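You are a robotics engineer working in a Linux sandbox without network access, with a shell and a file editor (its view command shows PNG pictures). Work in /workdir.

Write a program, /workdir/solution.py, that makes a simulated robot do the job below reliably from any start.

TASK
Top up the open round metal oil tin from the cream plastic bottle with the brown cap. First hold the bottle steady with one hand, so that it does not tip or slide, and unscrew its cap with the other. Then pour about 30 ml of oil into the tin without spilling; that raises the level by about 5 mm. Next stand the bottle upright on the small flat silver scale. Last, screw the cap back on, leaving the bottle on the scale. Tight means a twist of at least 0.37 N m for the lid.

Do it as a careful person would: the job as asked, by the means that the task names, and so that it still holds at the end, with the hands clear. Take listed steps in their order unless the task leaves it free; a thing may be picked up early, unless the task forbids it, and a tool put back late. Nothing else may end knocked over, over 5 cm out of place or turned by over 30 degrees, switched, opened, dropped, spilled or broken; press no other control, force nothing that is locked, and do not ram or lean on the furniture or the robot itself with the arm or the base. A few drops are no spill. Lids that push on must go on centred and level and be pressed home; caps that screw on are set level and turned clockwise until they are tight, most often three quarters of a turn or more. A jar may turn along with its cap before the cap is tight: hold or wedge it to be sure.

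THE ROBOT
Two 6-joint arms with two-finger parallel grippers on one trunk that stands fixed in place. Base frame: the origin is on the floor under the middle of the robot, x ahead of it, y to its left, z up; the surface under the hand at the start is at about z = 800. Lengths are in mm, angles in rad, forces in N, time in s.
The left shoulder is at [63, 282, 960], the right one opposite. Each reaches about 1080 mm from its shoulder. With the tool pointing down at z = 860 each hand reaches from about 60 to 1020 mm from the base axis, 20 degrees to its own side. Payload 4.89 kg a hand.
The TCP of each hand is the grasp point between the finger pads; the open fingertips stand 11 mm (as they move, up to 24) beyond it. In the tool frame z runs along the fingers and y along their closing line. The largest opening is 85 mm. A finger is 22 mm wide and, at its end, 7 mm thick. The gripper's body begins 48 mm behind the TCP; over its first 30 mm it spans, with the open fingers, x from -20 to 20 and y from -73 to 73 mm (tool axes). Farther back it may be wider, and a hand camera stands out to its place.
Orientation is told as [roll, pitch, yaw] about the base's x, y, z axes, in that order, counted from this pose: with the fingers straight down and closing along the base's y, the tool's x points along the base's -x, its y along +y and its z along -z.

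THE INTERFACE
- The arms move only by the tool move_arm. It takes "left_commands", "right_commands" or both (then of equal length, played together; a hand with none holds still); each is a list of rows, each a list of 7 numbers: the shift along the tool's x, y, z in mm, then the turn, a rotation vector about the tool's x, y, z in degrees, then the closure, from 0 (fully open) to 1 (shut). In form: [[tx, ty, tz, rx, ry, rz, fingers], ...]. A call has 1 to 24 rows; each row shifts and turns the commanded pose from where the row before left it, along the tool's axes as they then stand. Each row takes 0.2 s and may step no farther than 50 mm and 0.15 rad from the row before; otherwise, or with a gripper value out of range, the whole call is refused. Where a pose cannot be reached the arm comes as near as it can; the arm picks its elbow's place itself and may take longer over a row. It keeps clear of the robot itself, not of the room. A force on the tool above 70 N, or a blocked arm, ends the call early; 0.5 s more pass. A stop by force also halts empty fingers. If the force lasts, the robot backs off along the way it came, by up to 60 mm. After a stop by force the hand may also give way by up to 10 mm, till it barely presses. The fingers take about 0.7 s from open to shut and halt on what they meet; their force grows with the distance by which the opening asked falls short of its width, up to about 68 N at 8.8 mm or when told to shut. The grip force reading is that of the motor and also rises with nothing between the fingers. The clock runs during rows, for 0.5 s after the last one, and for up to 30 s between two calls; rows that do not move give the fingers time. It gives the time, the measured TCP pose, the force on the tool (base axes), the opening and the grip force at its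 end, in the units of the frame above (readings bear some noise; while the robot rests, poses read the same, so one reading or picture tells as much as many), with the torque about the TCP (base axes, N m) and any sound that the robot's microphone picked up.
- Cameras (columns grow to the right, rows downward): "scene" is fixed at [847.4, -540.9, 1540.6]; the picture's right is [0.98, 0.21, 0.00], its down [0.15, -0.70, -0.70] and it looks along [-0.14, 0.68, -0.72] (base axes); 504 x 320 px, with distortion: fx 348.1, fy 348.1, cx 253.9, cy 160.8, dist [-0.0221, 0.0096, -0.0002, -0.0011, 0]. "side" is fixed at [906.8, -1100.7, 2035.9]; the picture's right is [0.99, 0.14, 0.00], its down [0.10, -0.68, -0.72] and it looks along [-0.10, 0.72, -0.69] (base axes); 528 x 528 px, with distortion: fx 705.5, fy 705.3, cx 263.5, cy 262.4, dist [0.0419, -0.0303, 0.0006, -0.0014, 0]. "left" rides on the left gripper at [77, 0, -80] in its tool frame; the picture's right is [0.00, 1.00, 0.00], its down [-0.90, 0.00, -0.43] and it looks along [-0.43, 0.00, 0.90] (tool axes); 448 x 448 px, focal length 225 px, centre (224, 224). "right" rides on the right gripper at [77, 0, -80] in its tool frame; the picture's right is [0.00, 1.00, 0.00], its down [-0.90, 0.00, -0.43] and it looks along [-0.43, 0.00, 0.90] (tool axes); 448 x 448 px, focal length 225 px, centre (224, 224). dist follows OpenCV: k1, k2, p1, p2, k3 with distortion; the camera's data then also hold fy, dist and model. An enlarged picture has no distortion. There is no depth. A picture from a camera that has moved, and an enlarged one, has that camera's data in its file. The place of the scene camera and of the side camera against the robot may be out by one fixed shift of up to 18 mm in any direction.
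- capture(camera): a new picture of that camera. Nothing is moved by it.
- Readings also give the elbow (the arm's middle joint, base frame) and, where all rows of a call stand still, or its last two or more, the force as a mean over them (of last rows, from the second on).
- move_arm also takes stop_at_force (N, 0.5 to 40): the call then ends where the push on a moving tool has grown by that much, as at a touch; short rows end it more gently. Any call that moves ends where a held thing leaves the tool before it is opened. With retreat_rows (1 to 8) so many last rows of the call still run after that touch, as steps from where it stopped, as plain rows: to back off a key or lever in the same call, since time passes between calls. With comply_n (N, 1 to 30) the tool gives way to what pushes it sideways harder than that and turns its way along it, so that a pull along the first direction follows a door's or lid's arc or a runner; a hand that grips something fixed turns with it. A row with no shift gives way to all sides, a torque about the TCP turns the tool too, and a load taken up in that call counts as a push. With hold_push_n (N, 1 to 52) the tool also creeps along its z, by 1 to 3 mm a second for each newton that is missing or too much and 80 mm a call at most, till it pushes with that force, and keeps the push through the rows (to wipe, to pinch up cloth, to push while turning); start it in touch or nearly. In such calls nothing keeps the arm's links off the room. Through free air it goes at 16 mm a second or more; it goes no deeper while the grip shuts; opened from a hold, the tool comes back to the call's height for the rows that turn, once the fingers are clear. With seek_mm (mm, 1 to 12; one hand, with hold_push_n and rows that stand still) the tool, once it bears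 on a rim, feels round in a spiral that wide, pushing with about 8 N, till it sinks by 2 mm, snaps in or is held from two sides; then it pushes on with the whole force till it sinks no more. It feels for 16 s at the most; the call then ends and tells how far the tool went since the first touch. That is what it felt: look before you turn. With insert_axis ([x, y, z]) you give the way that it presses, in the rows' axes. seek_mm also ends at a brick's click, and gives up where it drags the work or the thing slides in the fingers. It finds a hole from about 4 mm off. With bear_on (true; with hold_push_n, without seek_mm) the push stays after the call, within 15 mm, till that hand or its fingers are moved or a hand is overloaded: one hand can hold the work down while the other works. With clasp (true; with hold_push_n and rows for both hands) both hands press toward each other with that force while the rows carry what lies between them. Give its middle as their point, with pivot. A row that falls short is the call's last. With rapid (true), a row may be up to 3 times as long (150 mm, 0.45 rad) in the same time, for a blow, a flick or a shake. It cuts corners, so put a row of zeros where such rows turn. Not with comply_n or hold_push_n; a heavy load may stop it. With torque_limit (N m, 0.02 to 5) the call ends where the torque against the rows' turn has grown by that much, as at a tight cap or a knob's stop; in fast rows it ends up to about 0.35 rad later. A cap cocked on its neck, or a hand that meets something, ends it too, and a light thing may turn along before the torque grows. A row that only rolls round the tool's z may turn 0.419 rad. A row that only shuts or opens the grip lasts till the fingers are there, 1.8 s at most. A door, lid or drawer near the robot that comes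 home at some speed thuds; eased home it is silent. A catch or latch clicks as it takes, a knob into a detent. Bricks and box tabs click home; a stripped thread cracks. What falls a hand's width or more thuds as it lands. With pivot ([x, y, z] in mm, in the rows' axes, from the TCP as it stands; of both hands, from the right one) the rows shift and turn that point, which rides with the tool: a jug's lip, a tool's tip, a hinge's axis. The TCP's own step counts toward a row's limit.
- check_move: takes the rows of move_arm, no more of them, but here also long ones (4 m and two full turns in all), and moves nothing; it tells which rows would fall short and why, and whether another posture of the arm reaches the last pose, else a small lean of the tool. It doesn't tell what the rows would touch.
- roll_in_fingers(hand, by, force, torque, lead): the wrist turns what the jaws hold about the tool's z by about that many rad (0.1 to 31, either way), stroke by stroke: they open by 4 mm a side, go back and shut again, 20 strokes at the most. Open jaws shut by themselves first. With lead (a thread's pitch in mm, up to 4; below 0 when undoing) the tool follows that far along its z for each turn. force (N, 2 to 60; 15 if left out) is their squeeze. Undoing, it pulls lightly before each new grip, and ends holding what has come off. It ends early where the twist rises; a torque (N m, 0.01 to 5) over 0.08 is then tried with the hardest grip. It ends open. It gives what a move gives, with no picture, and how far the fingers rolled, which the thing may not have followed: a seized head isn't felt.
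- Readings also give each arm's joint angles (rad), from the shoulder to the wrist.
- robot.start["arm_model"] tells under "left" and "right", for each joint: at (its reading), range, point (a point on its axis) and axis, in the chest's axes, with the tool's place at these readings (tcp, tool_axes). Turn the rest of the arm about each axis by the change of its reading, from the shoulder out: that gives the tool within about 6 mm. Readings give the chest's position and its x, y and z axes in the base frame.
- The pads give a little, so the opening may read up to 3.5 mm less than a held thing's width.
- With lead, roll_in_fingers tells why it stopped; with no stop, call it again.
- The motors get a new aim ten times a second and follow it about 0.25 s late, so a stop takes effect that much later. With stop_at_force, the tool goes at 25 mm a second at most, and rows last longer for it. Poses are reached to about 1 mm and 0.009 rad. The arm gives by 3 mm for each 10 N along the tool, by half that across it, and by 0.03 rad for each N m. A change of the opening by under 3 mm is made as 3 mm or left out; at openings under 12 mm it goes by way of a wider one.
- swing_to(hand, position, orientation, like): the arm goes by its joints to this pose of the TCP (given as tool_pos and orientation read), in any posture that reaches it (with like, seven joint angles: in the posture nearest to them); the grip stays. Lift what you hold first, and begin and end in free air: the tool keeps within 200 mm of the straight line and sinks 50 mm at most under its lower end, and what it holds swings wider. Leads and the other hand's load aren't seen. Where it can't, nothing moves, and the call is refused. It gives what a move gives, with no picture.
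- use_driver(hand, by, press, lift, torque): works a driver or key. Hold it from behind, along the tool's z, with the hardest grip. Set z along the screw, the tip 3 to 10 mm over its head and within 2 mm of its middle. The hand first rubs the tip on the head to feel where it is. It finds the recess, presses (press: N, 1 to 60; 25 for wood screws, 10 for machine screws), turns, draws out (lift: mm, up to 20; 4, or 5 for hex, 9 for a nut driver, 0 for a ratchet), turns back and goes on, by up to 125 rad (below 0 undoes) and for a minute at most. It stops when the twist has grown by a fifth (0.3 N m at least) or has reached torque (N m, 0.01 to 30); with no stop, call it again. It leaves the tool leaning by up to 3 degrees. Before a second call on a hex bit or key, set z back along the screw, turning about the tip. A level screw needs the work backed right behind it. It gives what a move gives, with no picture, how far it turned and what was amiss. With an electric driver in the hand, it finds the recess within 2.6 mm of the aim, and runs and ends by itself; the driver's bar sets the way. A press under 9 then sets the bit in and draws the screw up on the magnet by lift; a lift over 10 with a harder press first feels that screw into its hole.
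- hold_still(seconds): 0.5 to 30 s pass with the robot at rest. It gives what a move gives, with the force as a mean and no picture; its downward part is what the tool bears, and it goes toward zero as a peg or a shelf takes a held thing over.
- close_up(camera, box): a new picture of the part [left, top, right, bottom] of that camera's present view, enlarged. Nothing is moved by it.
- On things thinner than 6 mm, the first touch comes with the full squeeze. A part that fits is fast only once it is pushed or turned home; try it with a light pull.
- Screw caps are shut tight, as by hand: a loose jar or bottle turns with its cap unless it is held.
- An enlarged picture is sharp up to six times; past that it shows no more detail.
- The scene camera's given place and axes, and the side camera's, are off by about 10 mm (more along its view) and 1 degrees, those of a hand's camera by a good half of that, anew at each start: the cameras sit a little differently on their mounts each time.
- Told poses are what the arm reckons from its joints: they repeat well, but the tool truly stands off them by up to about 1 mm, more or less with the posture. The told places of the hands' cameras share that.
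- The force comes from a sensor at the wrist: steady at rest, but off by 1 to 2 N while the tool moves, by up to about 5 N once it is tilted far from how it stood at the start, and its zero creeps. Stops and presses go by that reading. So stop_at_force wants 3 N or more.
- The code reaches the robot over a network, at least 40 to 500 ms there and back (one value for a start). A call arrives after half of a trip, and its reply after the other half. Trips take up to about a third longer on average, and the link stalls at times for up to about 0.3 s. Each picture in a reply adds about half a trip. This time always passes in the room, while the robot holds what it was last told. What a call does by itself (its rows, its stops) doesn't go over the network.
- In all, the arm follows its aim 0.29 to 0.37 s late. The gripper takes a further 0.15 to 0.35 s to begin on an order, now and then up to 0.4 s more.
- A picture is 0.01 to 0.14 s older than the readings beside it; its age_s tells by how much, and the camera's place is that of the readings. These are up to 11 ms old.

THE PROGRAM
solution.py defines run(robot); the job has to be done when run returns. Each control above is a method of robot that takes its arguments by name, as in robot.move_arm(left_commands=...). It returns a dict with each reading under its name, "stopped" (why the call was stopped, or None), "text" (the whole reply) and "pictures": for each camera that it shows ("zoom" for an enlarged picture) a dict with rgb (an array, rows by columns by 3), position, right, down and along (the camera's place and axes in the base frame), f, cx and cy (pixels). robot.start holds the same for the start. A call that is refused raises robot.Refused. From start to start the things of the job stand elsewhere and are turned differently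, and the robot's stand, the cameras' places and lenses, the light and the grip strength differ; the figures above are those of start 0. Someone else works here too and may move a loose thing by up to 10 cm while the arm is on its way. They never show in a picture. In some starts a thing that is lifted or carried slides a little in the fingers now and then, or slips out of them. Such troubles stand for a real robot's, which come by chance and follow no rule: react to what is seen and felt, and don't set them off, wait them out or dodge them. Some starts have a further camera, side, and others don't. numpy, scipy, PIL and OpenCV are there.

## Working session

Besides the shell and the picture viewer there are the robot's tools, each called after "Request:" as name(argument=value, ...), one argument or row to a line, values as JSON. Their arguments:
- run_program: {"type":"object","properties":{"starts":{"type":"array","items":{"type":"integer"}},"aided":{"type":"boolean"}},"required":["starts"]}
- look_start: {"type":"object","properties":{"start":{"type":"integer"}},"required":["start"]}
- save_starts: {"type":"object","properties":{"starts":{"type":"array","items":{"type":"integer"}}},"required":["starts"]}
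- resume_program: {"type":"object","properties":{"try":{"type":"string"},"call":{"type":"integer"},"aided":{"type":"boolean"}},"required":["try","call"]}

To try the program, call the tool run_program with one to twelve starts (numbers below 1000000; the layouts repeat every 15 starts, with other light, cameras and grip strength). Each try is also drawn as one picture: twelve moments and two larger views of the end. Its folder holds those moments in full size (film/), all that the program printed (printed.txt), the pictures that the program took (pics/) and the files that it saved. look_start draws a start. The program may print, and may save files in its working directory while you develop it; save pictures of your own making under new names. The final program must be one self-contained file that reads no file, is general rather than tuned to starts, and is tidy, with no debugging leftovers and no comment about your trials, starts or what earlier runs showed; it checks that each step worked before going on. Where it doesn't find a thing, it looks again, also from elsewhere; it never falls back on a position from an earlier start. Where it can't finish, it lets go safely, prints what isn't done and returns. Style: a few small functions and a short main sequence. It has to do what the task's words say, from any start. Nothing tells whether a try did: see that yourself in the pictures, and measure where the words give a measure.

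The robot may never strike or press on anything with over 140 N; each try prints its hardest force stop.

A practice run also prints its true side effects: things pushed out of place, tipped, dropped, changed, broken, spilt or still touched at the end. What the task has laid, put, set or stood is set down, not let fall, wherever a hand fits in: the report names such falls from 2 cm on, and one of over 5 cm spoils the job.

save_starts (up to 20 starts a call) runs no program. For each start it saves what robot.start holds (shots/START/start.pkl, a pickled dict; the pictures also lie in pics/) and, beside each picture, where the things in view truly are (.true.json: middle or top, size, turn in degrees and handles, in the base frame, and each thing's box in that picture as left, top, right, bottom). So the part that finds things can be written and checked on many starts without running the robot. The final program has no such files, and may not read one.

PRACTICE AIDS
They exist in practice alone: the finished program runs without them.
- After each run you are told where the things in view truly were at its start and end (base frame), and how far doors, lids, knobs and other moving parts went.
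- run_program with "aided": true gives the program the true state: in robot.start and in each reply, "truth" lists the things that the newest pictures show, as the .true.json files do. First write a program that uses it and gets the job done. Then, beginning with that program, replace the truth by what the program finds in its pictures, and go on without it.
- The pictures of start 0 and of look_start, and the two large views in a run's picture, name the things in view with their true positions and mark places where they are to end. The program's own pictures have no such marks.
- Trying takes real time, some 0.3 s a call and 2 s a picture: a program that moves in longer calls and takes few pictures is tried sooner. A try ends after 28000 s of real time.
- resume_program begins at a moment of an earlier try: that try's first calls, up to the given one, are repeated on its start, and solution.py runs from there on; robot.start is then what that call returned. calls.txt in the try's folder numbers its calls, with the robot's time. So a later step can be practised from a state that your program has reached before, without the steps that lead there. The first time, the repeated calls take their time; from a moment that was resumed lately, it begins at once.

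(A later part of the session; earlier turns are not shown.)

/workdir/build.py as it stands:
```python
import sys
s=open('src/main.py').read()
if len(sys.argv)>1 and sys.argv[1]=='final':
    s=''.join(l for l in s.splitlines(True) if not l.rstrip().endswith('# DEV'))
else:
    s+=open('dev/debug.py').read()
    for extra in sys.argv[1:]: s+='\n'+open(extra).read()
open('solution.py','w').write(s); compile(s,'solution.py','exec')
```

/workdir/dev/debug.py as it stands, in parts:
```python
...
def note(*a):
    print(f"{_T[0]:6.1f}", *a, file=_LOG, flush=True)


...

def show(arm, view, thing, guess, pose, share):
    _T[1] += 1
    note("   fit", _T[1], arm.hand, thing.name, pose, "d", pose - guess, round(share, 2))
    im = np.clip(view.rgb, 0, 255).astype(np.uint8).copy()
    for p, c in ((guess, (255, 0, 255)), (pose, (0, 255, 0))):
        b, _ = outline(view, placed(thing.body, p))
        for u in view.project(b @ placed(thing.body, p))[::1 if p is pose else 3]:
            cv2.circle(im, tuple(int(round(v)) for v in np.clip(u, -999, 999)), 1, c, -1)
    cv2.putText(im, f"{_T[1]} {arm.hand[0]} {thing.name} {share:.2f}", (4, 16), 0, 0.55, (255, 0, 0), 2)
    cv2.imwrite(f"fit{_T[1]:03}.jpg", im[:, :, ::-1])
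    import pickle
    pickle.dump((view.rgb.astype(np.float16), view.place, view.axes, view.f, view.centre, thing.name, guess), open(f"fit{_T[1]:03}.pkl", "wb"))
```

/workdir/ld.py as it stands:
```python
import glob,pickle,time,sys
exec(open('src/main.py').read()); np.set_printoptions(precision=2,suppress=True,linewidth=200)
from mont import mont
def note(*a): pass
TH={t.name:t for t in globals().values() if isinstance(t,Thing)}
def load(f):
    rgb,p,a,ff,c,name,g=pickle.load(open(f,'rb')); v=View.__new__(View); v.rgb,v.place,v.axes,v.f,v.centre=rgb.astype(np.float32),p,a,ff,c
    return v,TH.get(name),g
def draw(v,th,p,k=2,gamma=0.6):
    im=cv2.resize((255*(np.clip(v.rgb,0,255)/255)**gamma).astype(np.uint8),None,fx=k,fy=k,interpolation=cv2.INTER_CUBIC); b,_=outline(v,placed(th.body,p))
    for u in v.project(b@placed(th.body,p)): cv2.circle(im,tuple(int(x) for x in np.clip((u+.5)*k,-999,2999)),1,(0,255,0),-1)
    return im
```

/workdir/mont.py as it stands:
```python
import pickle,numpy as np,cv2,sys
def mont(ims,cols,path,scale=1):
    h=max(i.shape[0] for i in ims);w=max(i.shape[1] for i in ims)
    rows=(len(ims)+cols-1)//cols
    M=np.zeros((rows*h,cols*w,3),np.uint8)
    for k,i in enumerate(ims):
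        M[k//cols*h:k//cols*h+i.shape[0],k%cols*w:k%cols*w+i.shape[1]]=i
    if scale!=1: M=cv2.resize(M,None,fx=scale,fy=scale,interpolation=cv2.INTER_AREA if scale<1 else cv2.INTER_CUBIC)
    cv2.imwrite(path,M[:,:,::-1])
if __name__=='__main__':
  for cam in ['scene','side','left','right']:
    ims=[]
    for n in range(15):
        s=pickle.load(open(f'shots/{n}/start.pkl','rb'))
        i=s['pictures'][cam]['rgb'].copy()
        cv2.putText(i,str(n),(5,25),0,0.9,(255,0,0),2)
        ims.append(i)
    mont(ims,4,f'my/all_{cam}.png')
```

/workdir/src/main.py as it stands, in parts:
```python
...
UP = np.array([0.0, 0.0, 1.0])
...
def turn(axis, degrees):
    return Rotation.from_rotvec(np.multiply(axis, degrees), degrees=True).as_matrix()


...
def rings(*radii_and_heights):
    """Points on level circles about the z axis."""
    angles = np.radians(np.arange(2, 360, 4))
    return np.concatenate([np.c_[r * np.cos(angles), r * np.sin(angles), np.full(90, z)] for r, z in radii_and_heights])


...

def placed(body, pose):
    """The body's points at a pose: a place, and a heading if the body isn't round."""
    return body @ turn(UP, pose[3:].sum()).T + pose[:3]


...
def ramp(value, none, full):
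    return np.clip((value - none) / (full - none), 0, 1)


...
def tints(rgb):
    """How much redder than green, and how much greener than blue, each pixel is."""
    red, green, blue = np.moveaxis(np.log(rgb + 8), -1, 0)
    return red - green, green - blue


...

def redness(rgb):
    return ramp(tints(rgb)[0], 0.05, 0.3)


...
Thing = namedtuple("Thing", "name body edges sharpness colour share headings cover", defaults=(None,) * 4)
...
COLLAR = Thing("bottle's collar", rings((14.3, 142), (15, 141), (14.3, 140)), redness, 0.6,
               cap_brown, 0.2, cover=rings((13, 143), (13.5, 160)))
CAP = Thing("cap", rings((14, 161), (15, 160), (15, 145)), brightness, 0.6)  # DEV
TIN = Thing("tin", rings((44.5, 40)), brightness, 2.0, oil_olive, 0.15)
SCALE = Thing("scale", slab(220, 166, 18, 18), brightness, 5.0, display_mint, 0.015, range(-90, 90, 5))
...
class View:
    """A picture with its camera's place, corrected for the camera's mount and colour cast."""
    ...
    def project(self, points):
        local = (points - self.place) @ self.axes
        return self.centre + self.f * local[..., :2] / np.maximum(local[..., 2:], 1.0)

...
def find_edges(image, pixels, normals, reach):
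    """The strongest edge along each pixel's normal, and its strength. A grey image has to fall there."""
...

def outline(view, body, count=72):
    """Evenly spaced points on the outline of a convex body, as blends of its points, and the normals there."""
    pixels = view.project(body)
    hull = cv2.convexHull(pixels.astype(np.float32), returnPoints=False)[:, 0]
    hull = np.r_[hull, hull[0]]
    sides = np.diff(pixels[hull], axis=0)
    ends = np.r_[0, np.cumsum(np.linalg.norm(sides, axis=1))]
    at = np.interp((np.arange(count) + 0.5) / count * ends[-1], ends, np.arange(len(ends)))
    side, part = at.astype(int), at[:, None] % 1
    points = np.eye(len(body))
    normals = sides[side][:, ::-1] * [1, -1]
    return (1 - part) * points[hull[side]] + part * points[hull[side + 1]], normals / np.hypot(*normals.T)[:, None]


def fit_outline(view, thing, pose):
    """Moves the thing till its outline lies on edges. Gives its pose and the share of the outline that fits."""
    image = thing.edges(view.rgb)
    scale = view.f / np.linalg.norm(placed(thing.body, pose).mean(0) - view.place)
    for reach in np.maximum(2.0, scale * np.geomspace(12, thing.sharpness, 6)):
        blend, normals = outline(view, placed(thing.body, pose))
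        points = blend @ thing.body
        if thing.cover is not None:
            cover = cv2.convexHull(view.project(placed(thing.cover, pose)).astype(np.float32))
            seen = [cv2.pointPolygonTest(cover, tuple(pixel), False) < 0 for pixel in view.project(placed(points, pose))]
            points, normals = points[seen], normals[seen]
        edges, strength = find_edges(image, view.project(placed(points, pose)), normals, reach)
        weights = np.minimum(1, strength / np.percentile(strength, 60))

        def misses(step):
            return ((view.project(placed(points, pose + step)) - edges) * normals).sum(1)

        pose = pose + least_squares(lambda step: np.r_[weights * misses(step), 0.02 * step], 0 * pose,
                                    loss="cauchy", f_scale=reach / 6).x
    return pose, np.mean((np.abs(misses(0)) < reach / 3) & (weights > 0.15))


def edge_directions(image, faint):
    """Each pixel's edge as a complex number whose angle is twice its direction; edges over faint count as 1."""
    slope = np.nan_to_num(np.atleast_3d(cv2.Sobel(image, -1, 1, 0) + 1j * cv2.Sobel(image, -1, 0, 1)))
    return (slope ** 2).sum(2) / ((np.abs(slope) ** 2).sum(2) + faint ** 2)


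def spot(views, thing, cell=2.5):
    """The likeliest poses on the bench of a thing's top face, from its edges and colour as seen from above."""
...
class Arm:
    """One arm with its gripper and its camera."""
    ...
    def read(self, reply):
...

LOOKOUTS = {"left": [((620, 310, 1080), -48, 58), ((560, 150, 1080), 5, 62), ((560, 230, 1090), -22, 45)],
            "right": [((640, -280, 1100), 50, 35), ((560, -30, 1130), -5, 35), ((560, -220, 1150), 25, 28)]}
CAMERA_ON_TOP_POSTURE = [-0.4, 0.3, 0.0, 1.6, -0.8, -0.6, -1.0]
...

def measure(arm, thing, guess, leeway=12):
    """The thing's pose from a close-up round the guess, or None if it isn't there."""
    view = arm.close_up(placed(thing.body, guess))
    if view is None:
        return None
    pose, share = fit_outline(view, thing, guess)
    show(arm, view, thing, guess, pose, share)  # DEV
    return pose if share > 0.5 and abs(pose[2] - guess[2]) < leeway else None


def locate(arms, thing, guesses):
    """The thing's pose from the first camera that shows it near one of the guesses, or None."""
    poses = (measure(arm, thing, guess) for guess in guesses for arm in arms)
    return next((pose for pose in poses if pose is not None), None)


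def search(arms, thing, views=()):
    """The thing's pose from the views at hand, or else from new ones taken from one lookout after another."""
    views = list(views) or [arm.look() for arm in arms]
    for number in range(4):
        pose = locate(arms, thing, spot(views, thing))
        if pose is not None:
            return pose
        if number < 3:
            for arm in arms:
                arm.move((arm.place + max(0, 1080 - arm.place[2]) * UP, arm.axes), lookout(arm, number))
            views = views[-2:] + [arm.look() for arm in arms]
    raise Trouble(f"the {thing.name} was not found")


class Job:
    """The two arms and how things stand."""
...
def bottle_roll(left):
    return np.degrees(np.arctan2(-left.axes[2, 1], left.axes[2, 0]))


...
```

View /workdir/my/a.png

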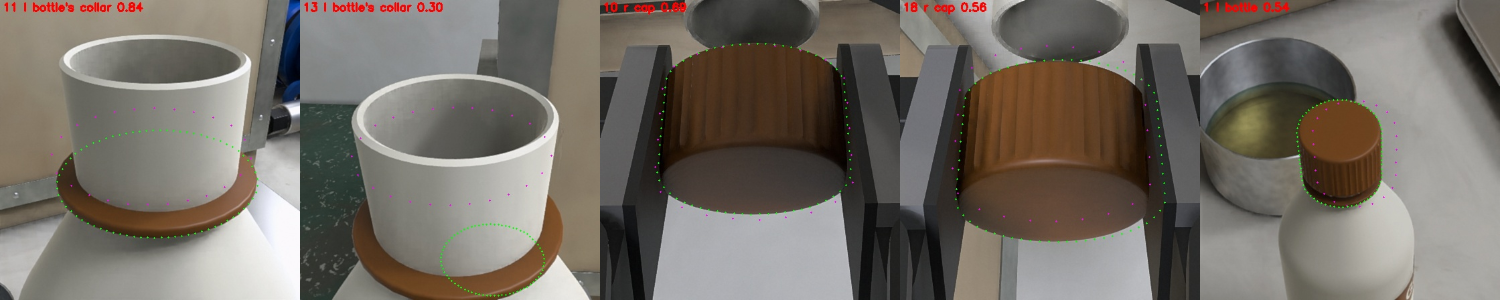

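```bash
cd /workdir && cat > dev/x_truth.py <<'E'

_run = run
def run(robot):
    global Job
    J = []
    _init = Job.__init__
    def init(self, r): _init(self, r); J.append(self)
    Job.__init__ = init
    _mv = Arm.move
    def mv(self, *a, **k):
        try:
            return _mv(self, *a, **k)
        finally:
            j = J[0]
            if j.lifted or j.cap_in_hand is not None:
                r = robot.capture(camera="scene"); T = {t["name"]: t for t in r["truth"]}
                out = []
                for name, arm in (("bottle of rust guard oil", j.left), ("lid", j.right)):
                    if name in T:
                        t = T[name]; out += [name[:3], (np.array(t["centre"]) - arm.place) @ arm.axes, t.get("tilt"), {k: v for k, v in t.items() if "ax" in k or "up" in k} or ""]
                note("TRUE", round(bottle_roll(j.left)), *out)
    Arm.move = mv
    _run(robot)
E
python build.py dev/x_truth.py; sed -n '/== unscrew/,/== pour/p' runs/019_start880081/log.txt | tail -16 | cut -c1-120
```

```text
  89.5       . r [765.4  75.6 967.6] F [ 3.5 -2.3 -2.2] T [-0.35 -0.15 -0.06] w 29.2 g 78.6  
  91.8       . r [765.9  75.2 967.7] F [ 0.2   0.87 -0.43] T [-0.14  0.02 -0.01] w 47.6 g 0.1  
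  94.3       . r [761.1  80.6 967.5] F [ 0.4  0.8 -0.1] T [-0.09  0.04 -0.03] w 47.6 g 0.0  
  96.1       . r [761.6  79.1 967.9] F [ 0.5  -0.81  1.01] T [-0.29 -0.04 -0.1 ] w 29.6 g 78.9  
  99.3       . r [765.6  75.3 969.2] F [ 1.9 -2.4 -0.6] T [-0.17 -0.07 -0.04] w 29.6 g 79.2  
 100.7       . r [765.6  75.3 969.3] F [ 1.84 -2.17 -0.29] T [-0.22 -0.07 -0.04] w 29.6 g 78.9  
 101.9       . r [765.4  75.9 972.1] F [ 1.8 -1.3 -1.2] T [-0.18 -0.01 -0.01] w 29.6 g 79.0  
 103.2       . r [765.4  75.9 972.5] F [ 1.77 -1.47 -0.76] T [-0.12 -0.06 -0.03] w 29.6 g 78.2  
 103.2    pull -0.5
 104.6       . r [764.5  75.9 990.2] F [ 0.1  1.4 -0.1] T [-0.17  0.01 -0.03] w 29.6 g 78.9  
 104.6    fit 9 right bottle's collar [767.82  79.44 800.81] d [ 0.15 -0.61  1.23] 0.98
 104.6    fit 10 right cap [765.96  84.29 824.93] d [-0.81  4.08 -2.11] 0.86
 104.6 INHAND [ 0.51 -2.67 10.74]
 106.3       . r [764.5  75.7 990.1] F [ 0.1   1.09 -0.24] T [-0.15  0.   -0.03] w 29.6 g 78.5  
 109.5       . r [ 640.9 -280.6 1100. ] F [0.  2.4 0.2] T [-0.28  0.02 -0.12] w 29.6 g 77.9  
 109.5 == pour_oil
```

Request:
run_program(
  starts=[246815,123454],
  aided=true,
)

```text
start 246815: the program ran to its end; ended at 375 s after 306 calls; force stops 0; side effects: none; picture: runs/020_start246815/film.png
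truly, at the start (base frame, mm): bottle of rust guard oil middle [789.0, 53.0, 879.0], turned -107.0 degrees; open oil tin middle [942.0, 131.0, 820.0], turned 132.0 degrees; small parts scale pan top [953.0, -100.0, 818.0], turned -90.0 degrees; cleaning sponge middle [640.0, -180.0, 816.0]; steel parts tray middle [550.0, 145.0, 817.0], turned -90.0 degrees; round boring tool bit middle [527.0, -15.0, 806.0], turned -90.0 degrees; lid middle [789.0, 53.0, 953.0], turned -107.0 degrees; round boring tool bit middle [617.0, -15.0, 806.0], turned -90.0 degrees
truly, at the end (base frame, mm): bottle of rust guard oil middle [940.0, -97.0, 897.0], turned -107.0 degrees; open oil tin middle [942.0, 131.0, 820.0], turned 132.0 degrees; small parts scale pan top [953.0, -100.0, 818.0], turned -90.0 degrees; lid middle [940.0, -97.0, 972.0], turned -72.0 degrees; small parts scale tare button middle [849.0, -155.0, 819.0], slid to -0.0 (shut 0.0, open 2.0); small parts scale middle [935.0, -100.0, 809.0], turned -90.0 degrees; spanner middle [793.0, -120.0, 804.0], turned -89.0 degrees; cleaning sponge middle [640.0, -180.0, 816.0]; round boring tool bit middle [617.0, -15.0, 806.0], turned -90.0 degrees; oiling brush middle [600.0, -500.0, 808.0], turned -90.0 degrees; round boring tool bit middle [527.0, -15.0, 806.0], turned -90.0 degrees; nozzle of the short torch neck middle [810.0, -483.0, 809.0], turned -148.0 degrees; nozzle of the long torch neck middle [796.0, -510.0, 809.0], turned -128.0 degrees; steel parts tray middle [550.0, 145.0, 817.0], turned -90.0 degrees; short torch neck middle [843.0, -501.0, 809.0], turned -148.0 degrees; feed bracket with lead screw middle [1024.0, -396.0, 845.0], turned 10.0 degrees
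truly, parts that move: small parts scale tare button slides from 0 (shut) to 2 (open) mm: -0 at the start, -0 to -0 on the way, -0 at the end; bearing ring of the feed bracket turns from 0 (shut) to 360 (open) degrees: 0 at the start, 0 to 0 on the way, 0 at the end; wing nut of the short-handled threaded sleeve turns from -1440 (shut) to 7743 (open) degrees: -0.3 at the start, -0.3 to -0.3 on the way, -0.3 at the end; lead screw turns from 0 (shut) to -24840 (open) degrees: -0 at the start, -0 to -0 on the way, -0 at the end

start 123454: the program ran to its end; ended at 245 s after 199 calls; force stops 0; side effects: oil tin tipped; spilled 66 ml or g; oil tin was pushed out of place; something was spilt; picture: runs/020_start123454/film.png
truly, at the start (base frame, mm): bottle of rust guard oil middle [809.0, 127.0, 879.0], turned 141.0 degrees; open oil tin middle [813.0, 241.0, 820.0], turned 85.0 degrees; small parts scale pan top [903.0, -100.0, 818.0], turned -90.0 degrees; round boring tool bit middle [477.0, -15.0, 806.0], turned -90.0 degrees; round boring tool bit middle [567.0, -15.0, 806.0], turned -90.0 degrees; cleaning sponge middle [590.0, -180.0, 816.0]; lid middle [809.0, 127.0, 953.0], turned 141.0 degrees; steel parts tray middle [500.0, 145.0, 817.0], turned -90.0 degrees
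truly, at the end (base frame, mm): bottle of rust guard oil middle [810.0, 126.0, 879.0], turned 142.0 degrees; open oil tin middle [2952.0, -39.0, 45.0], turned -2.0 degrees; small parts scale pan top [903.0, -100.0, 818.0], turned -90.0 degrees; steel parts tray middle [500.0, 145.0, 817.0], turned -90.0 degrees; cleaning sponge middle [590.0, -180.0, 816.0]; round boring tool bit middle [567.0, -15.0, 806.0], turned -90.0 degrees; lid middle [514.0, -248.0, 808.0], turned 60.0 degrees; small parts scale tare button middle [799.0, -155.0, 819.0], slid to -0.0 (shut 0.0, open 2.0); spanner middle [743.0, -120.0, 804.0], turned -89.0 degrees; round boring tool bit middle [477.0, -15.0, 806.0], turned -90.0 degrees; nozzle of the short torch neck middle [760.0, -482.0, 809.0], turned -148.0 degrees; small parts scale middle [885.0, -100.0, 809.0], turned -90.0 degrees; nozzle of the long torch neck middle [746.0, -510.0, 809.0], turned -128.0 degrees; short torch neck middle [793.0, -501.0, 809.0], turned -148.0 degrees; bag of torch necks and nozzles middle [814.0, -511.0, 805.0]; long torch neck middle [794.0, -527.0, 809.0], turned -128.0 degrees
truly, parts that move: small parts scale tare button slides from 0 (shut) to 2 (open) mm: -0 at the start, -0 to -0 on the way, -0 at the end
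Trying pour_oil again: stopped in row 1 (right hand): the held thing left the tool; the commanded pose is now the measured one.
Trying pour_oil again: the tin was not found.
Trying pour_oil again: the tin was not found.
Stopped: the tin was not found. Not done: pour_oil, stand_on_scale, screw_cap_on, let_go.
```

```bash
cd /workdir && for s in 246815 123454; do grep TRUE runs/020_start$s/log.txt | tr -s ' ' | awk 'NR<6 || NR%6==0' | cut -c1-110; echo; done; sed -n '/== pour_oil/,$p' runs/020_start123454/log.txt | cut -c1-160 | head -24
```

```text
 124.4 TRUE 0 bot [-2.3 0.72 0.77] 0 lid [ 0.54 0.31 11.12] 0 
 128.3 TRUE 0 bot [-2.3 0.72 0.77] 0 lid [-0.36 -0.3 10.12] 6 
 131.3 TRUE 0 bot [-2.99 -0.04 0.86] 0 lid [-0.36 -0.3 10.12] 6 
 133.0 TRUE 0 bot [-2.8 -0.04 0.82] 0 lid [-0.36 -0.3 10.12] 6 
 137.4 TRUE 0 bot [-6.06 0.43 -0.39] 1 lid [-0.36 -0.3 10.12] 6 
 142.3 TRUE 0 bot [-6.06 0.43 -0.39] 1 lid [ 0.39 -0.12 10.12] 4 
 157.7 TRUE 57 bot [-6.06 -1.06 -0.47] 56 lid [ 0.39 -0.12 10.12] 4 
 170.8 TRUE 69 bot [-6.39 -1.68 -0.82] 67 lid [ 0.39 -0.12 10.12] 4 
 183.9 TRUE 78 bot [-6.41 -1.2 -0.23] 77 lid [ 0.39 -0.12 10.12] 4 
 197.1 TRUE 84 bot [-7.05 -1.82 0.04] 83 lid [ 0.39 -0.12 10.12] 4 
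 210.2 TRUE 90 bot [-6.44 -1.58 -0.53] 89 lid [ 0.39 -0.12 10.12] 4 
 223.5 TRUE 93 bot [-7.04 -1.13 0.39] 91 lid [ 0.39 -0.12 10.12] 4 
 238.3 TRUE 80 bot [-6.33 -1.56 -0.13] 78 lid [ 0.39 -0.12 10.12] 4 
 260.8 TRUE 0 bot [-5.56 -0.57 0.13] 2 lid [ 0.01 -0.35 10.73] 6 
 279.0 TRUE 0 bot [-1.99 0.11 1.96] 0 lid [-0.25 0.2 9.93] 4 

 120.2 TRUE 0 bot [-3.78 -0.07 1.61] 0 lid [-0.72 -1.06 12.47] 0 
 124.3 TRUE 0 bot [-3.78 -0.07 1.61] 0 lid [190. 93.82 190.16] 101 
 125.9 TRUE 0 bot [-3.8 0.41 1.5 ] 0 lid [212.79 119.68 205.8 ] 0 
 127.4 TRUE 0 bot [-3.8 0.41 1.5 ] 0 lid [212.57 119.62 206.14] 0 
 129.5 TRUE 0 bot [-3.8 0.41 1.5 ] 0 lid [212.62 119.69 206.11] 0 
 131.8 TRUE 0 bot [-3.8 0.41 1.5 ] 0 lid [213.25 117.89 206.42] 0 
 152.3 TRUE 0 bot [-3.84 -0.13 1.81] 1 lid [ 206.3 -221.46 249.31] 0 
 165.3 TRUE 0 bot [-2.99 0.71 0.92] 0 lid [214.04 118.06 207.08] 0 
 186.1 TRUE 0 bot [-2.99 0.71 0.92] 0 lid [215.05 114.51 206.33] 0 
 203.6 TRUE 0 bot [-3.11 0.03 0.76] 0 lid [212.66 115.82 206.83] 0 
 223.2 TRUE 0 bot [-3.46 -0.08 1.11] 1 lid [207.73 -5.94 276.64] 0 

 124.3 == pour_oil
 125.9       . l [809.4 127.7 885. ] F [ 1.   7.6 -0.1] T [-0.14  0.21 -1.05] w 54.0 g 65.5 stopped in row 1 (right hand): the held thing left the tool; the com
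 125.9 TRUE 0 bot [-3.8   0.41  1.5 ] 0  lid [212.79 119.68 205.8 ] 0 
 125.9 AGAIN stopped in row 1 (right hand): the held thing left the tool; the commanded pose is now the measured one
 127.4       . r [ 640.9 -281.  1099.2] F [1.09 0.08 0.72] T [-0.05  0.17  0.04] w 0.0 g 55.1  
 127.4 TRUE 0 bot [-3.8   0.41  1.5 ] 0  lid [212.57 119.62 206.14] 0 
 129.5       . r [ 641.  -281.  1099.2] F [1.04 0.09 0.74] T [-0.08  0.16  0.03] w 48.4 g 0.1  
 129.5 TRUE 0 bot [-3.8   0.41  1.5 ] 0  lid [212.62 119.69 206.11] 0 
 131.8       . r [ 639.7 -280.2 1099.8] F [ 0.8 -0.3  1.2] T [-0.05  0.15  0.05] w 48.4 g 0.1  
 131.8 TRUE 0 bot [-3.8   0.41  1.5 ] 0  lid [213.25 117.89 206.42] 0 
 133.3       . l [809.4 127.7 884.6] F [ 1.42  7.69 -0.14] T [-0.14  0.24 -1.07] w 54.0 g 65.2  
 133.3 TRUE 0 bot [-3.41  0.42  1.42] 0  lid [213.25 117.89 206.42] 0 
 133.3 == pour_oil
 134.8       . l [809.4 127.7 884.6] F [ 1.44  7.71 -0.22] T [-0.14  0.24 -1.06] w 54.0 g 65.3  
 134.8 TRUE 0 bot [-3.41  0.42  1.42] 0  lid [213.25 117.89 206.42] 0 
 134.8    fit 11 left bottle's collar [809.54 127.49 801.36] d [ 0.14 -0.21 -0.24] 0.93
 139.1       . l [806.9 354.8 950.1] F [4.1 6.9 0.4] T [-0.18  0.36 -0.89] w 54.0 g 65.2  {'heard': 'thud'}
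 139.1 TRUE 0 bot [-3.84 -0.13  1.81] 1  lid [213.25 117.89 206.42] 0 
 143.2       . r [734.1 143.8 986.5] F [ 1.2 -0.2  0.5] T [0.   0.17 0.04] w 48.4 g 0.1  
 143.2 TRUE 0 bot [-3.85  0.87  1.76] 1 
 143.2    fit 12 right tin [830.02 265.13 773.3 ] d [ 16.72  21.94 -23.13] 0.58
 143.2    spot tin 662.5 200.0 0 0.02
 143.2    spot tin 695.0 220.0 0 0.01
 143.2    spot tin 657.5 232.5 0 0.009
```

View /workdir/runs/020_start123454/film.png

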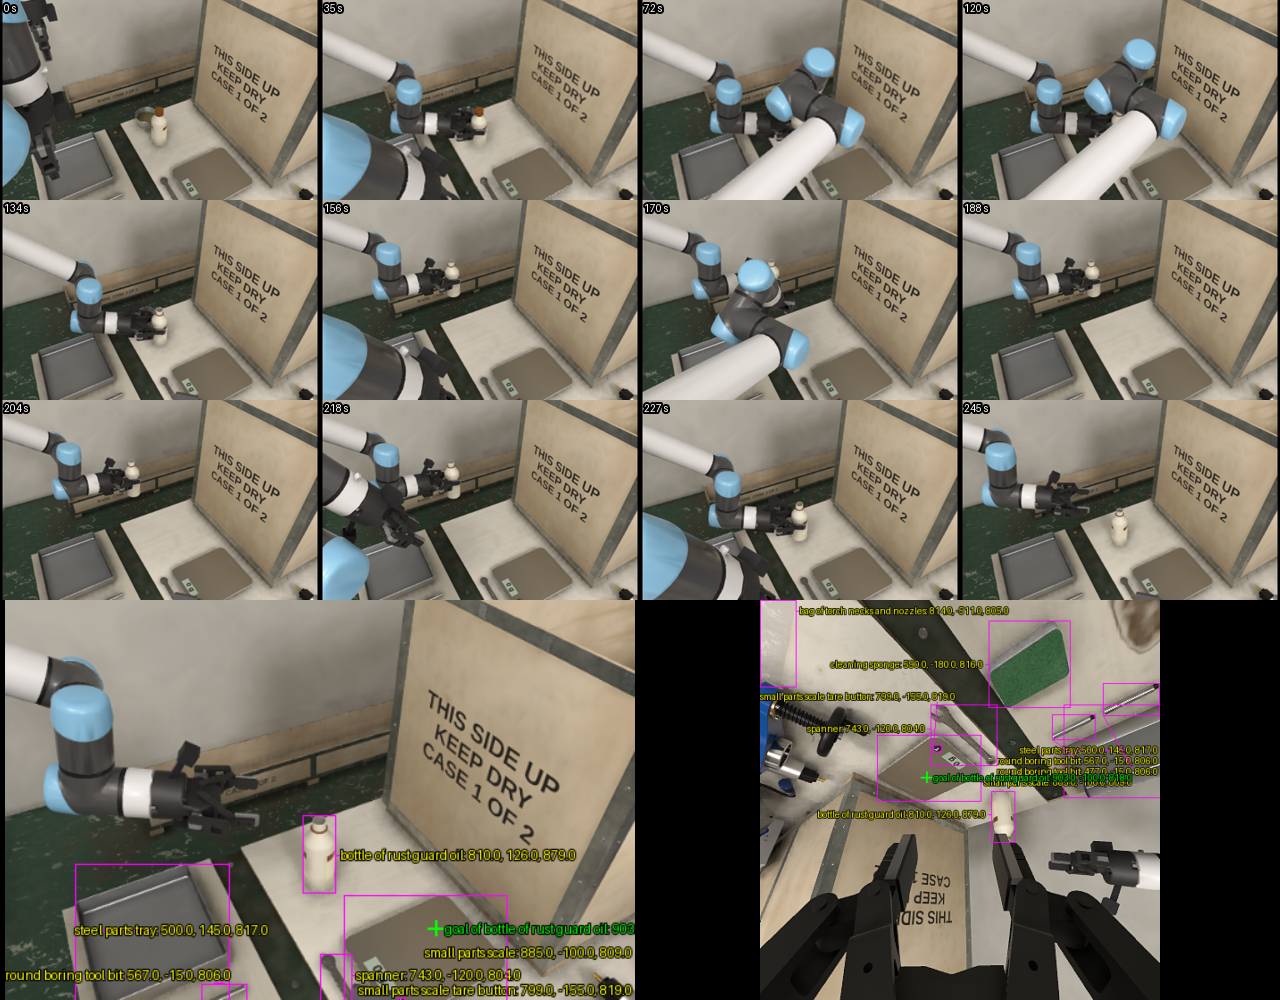

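```bash
cd /workdir && cp src/main.py src/main_v2.py && python - <<'E'
s=open('src/main.py').read()
def rep(a,b):
    global s
    assert s.count(a)==1,(a,s.count(a)); s=s.replace(a,b)
def cut(a,b,new):
    global s
    i=s.index(a); j=s.index(b,i); s=s[:i]+new+s[j:]
cut('def placed(body, pose):','# ----','''def placed(body, pose, axis=UP):
    """The body's points at a pose: a place and, where it matters, a turn about the axis."""
    return body @ turn(axis, pose[3:].sum()).T + pose[:3]


''')
rep('''def redness(rgb):''','''def deep_brown(rgb):
    return ramp(np.minimum(*tints(rgb)), 0.3, 0.45)


def redness(rgb):''')
rep('''cap_brown, 0.2, cover=rings((13, 143), (13.5, 160)))
CAP = Thing("cap", rings((14, 161), (15, 160), (15, 145)), brightness, 0.6)  # DEV
''','''deep_brown, 0.15, cover=rings((13, 143), (13.5, 160)))
CAP = Thing("cap", rings((14, 16), (15, 15), (15, 0)), redness, 0.8, deep_brown, 0.3)
''')
cut('def fit_outline','def edge_directions','''def fit_outline(view, thing, pose, axis=UP):
    """Moves the thing till its outline lies on edges. Gives its pose and the share of the outline that fits."""
    image = thing.edges(view.rgb)
    scale = view.f / np.linalg.norm(placed(thing.body, pose, axis).mean(0) - view.place)

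    def pixels(points, step=0):
        return view.project(placed(points, pose + step, axis))

    for reach in np.maximum(2.0, scale * np.geomspace(12, thing.sharpness, 6)):
        blend, normals = outline(pixels(thing.body))
        points = blend @ thing.body
        if thing.cover is not None:
            cover = cv2.convexHull(pixels(thing.cover).astype(np.float32))
            seen = [cv2.pointPolygonTest(cover, tuple(pixel), False) < 0 for pixel in pixels(points)]
            points, normals = points[seen], normals[seen]
        if len(points) < 20:
            return pose, 0.0
        edges, strength = find_edges(image, pixels(points), normals, reach)
        weights = np.minimum(1, strength / max(0.15, np.percentile(strength, 60)))

        def misses(step):
            return ((pixels(points, step) - edges) * normals).sum(1)

        pose = pose + least_squares(lambda step: np.r_[weights * misses(step), 0.02 * step], 0 * pose,
                                    loss="cauchy", f_scale=reach / 6).x
    return pose, np.mean((np.abs(misses(0)) < reach / 3) & (weights > 0.15))


''')
rep('''def outline(view, body, count=72):
    """Evenly spaced points on the outline of a convex body, as blends of its points, and the normals there."""
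    pixels = view.project(body)
''','''def outline(pixels, count=72):
    """Evenly spaced points on the hull of the pixels, as blends of them, and the normals there."""
''')
rep("points = np.eye(len(body))","points = np.eye(len(pixels))")
rep('''((560, 230, 1090), -22, 45)],
            "right": [((640, -280, 1100), 50, 35), ((560, -30, 1130), -5, 35), ((560, -220, 1150), 25, 28)]}''',
'''((560, 230, 1090), -22, 45),
                     ((600, 200, 1100), -20, 30)],
            "right": [((640, -280, 1100), 50, 35), ((560, -30, 1130), -5, 35), ((560, -220, 1150), 25, 28),
                      ((540, -160, 1100), 0, 0)]}''')
rep('''    for number in range(4):
        pose = locate(arms, thing, spot(views, thing))
        if pose is not None:
            return pose
        if number < 3:
''','''    for number in range(5):
        pose = locate(arms, thing, spot(views, thing))
        if pose is not None:
            return pose
        if number < 4:
''')
rep("def measure(arm, thing, guess, leeway=12):","def measure(arm, thing, guess):")
rep("abs(pose[2] - guess[2]) < leeway else None","np.all(np.abs(pose - guess)[:3] < [35, 35, 14]) else None")
open('src/main.py','w').write(s)
d=open('dev/debug.py').read()
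d=d.replace("def show(arm, view, thing, guess, pose, share):","def show(arm, view, thing, guess, pose, share, axis=UP):").replace("b, _ = outline(view, placed(thing.body, p))","b, _ = outline(view.project(placed(thing.body, p, axis)))").replace("b @ placed(thing.body, p))","b @ placed(thing.body, p, axis))")
open('dev/debug.py','w').write(d)
l=open('ld.py').read().replace("outline(v,placed(th.body,p))","outline(v.project(placed(th.body,p)))")
l+='''
import json,re
def pic(f,mount=np.zeros(6),white=1.0):
    j=json.load(open(f[:-3]+'json')); j={k:np.array(v) if isinstance(v,list) else v for k,v in j.items()}; j['rgb']=cv2.imread(f)[:,:,::-1]; return View(j,mount,white)
def calib(d):
    out={}
    for l in open(d+'/log.txt'):
        if ' mount [' in l: a,b=re.findall(r'\\[(.*?)\\]',l); out[l.split()[1]]=(np.array(a.split(),float),np.array(b.split(),float))
    return out
def show(*a): pass
'''
open('ld.py','w').write(l)
E
cat > t21.py <<'E'
exec(open('ld.py').read())
# old fits under the new score
import collections
Q=collections.defaultdict(list)
for d in sorted(glob.glob('runs/019*'))[:12]:
    if 'start101' in d: continue
    for f in sorted(glob.glob(d+'/fit*.pkl')):
        v,th,g=load(f)
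        if th is CAP: continue
        Q[th.name].append(round(fit_outline(v,th,g)[1],2))
for k in Q: print(k,len(Q[k]),np.sort(Q[k])[:8],np.mean(Q[k]).round(2))
print('false',[(round(q,2),np.abs(p-g).max().round()) for n in range(11,44) for v,th,g in [load(f'runs/019_start101/fit{n:03}.pkl')] for p,q in [fit_outline(v,th,g)] if q>0.4])
S=[]
def note(*a): S.append(a[-1])
for d,th,true,t0 in(('runs/019_start101',COLLAR,[767,82],110),('runs/020_start123454',CAP,[514,-248],110)):
    C=calib(d); fs=[f for f in sorted(glob.glob(d+'/pics/*t.png')) if int(f.split('/')[-1][:3])>t0]
    for f in fs:
        h=f.split('_')[-1][:-4]; v=pic(f,*C[h]); u=v.project(np.r_[true,800+th.body[:,2].max()])
        if (u<0).any() or (u>448).any(): continue
        S.clear(); g=list(spot([v],th)); print(f[-13:-4],u.round(),[round(np.linalg.norm(x[:2]-true)) for x in g],np.array(S),end=' | ')
    print()
E
python t21.py
```

```text
bottle 77 [0.54 0.61 0.65 0.67 0.67 0.69 0.69 0.71] 0.8
tin 22 [0.61 0.83 0.83 0.86 0.86 0.88 0.89 0.89] 0.9
scale 33 [0.74 0.75 0.76 0.79 0.79 0.81 0.82 0.82] 0.89
bottle's collar 55 [0.27 0.8  0.82 0.82 0.84 0.84 0.86 0.86] 0.93
false [(np.float64(0.5), np.float64(261.0)), (np.float64(0.41), np.float64(59.0)), (np.float64(0.44), np.float64(39.0)), (np.float64(0.48), np.float64(57.0)), (np.float64(0.43), np.float64(26.0)), (np.float64(0.41), np.float64(51.0)), (np.float64(0.59), np.float64(254.0)), (np.float64(0.57), np.float64(254.0)), (np.float64(0.57), np.float64(361.0)), (np.float64(0.48), np.float64(52.0)), (np.float64(0.43), np.float64(69.0)), (np.float64(0.57), np.float64(382.0))]
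/115_left [227. 287.] [] [0.02 0.01 0.01] | 116_right [286. 256.] [117, 148, 166] [0.24 0.23 0.23] | 129_right [286. 256.] [233, 119, 259] [0.22 0.22 0.22] | 140_right [286. 256.] [119, 148, 259] [0.28 0.22 0.21] | /149_left [252. 151.] [] [0.01 0.   0.  ] | 150_right [286. 256.] [119, 149, 259] [0.25 0.23 0.22] | /160_left [282. 194.] [] [0.01 0.01 0.  ] | 161_right [303. 200.] [249, 312, 257] [0.27 0.26 0.25] | /171_left [266. 122.] [] [-0. -0. -0.] | 172_right [311. 248.] [356, 196, 237] [0.26 0.25 0.23] | 182_right [311. 248.] [172, 356, 194] [0.26 0.25 0.22] | 190_right [311. 248.] [237, 356, 170] [0.31 0.26 0.22] | 200_right [311. 248.] [235, 194, 302] [0.23 0.22 0.21] | 
164_right [214.   1.] [12, 18] [0.09 0.03 0.01] | 
```

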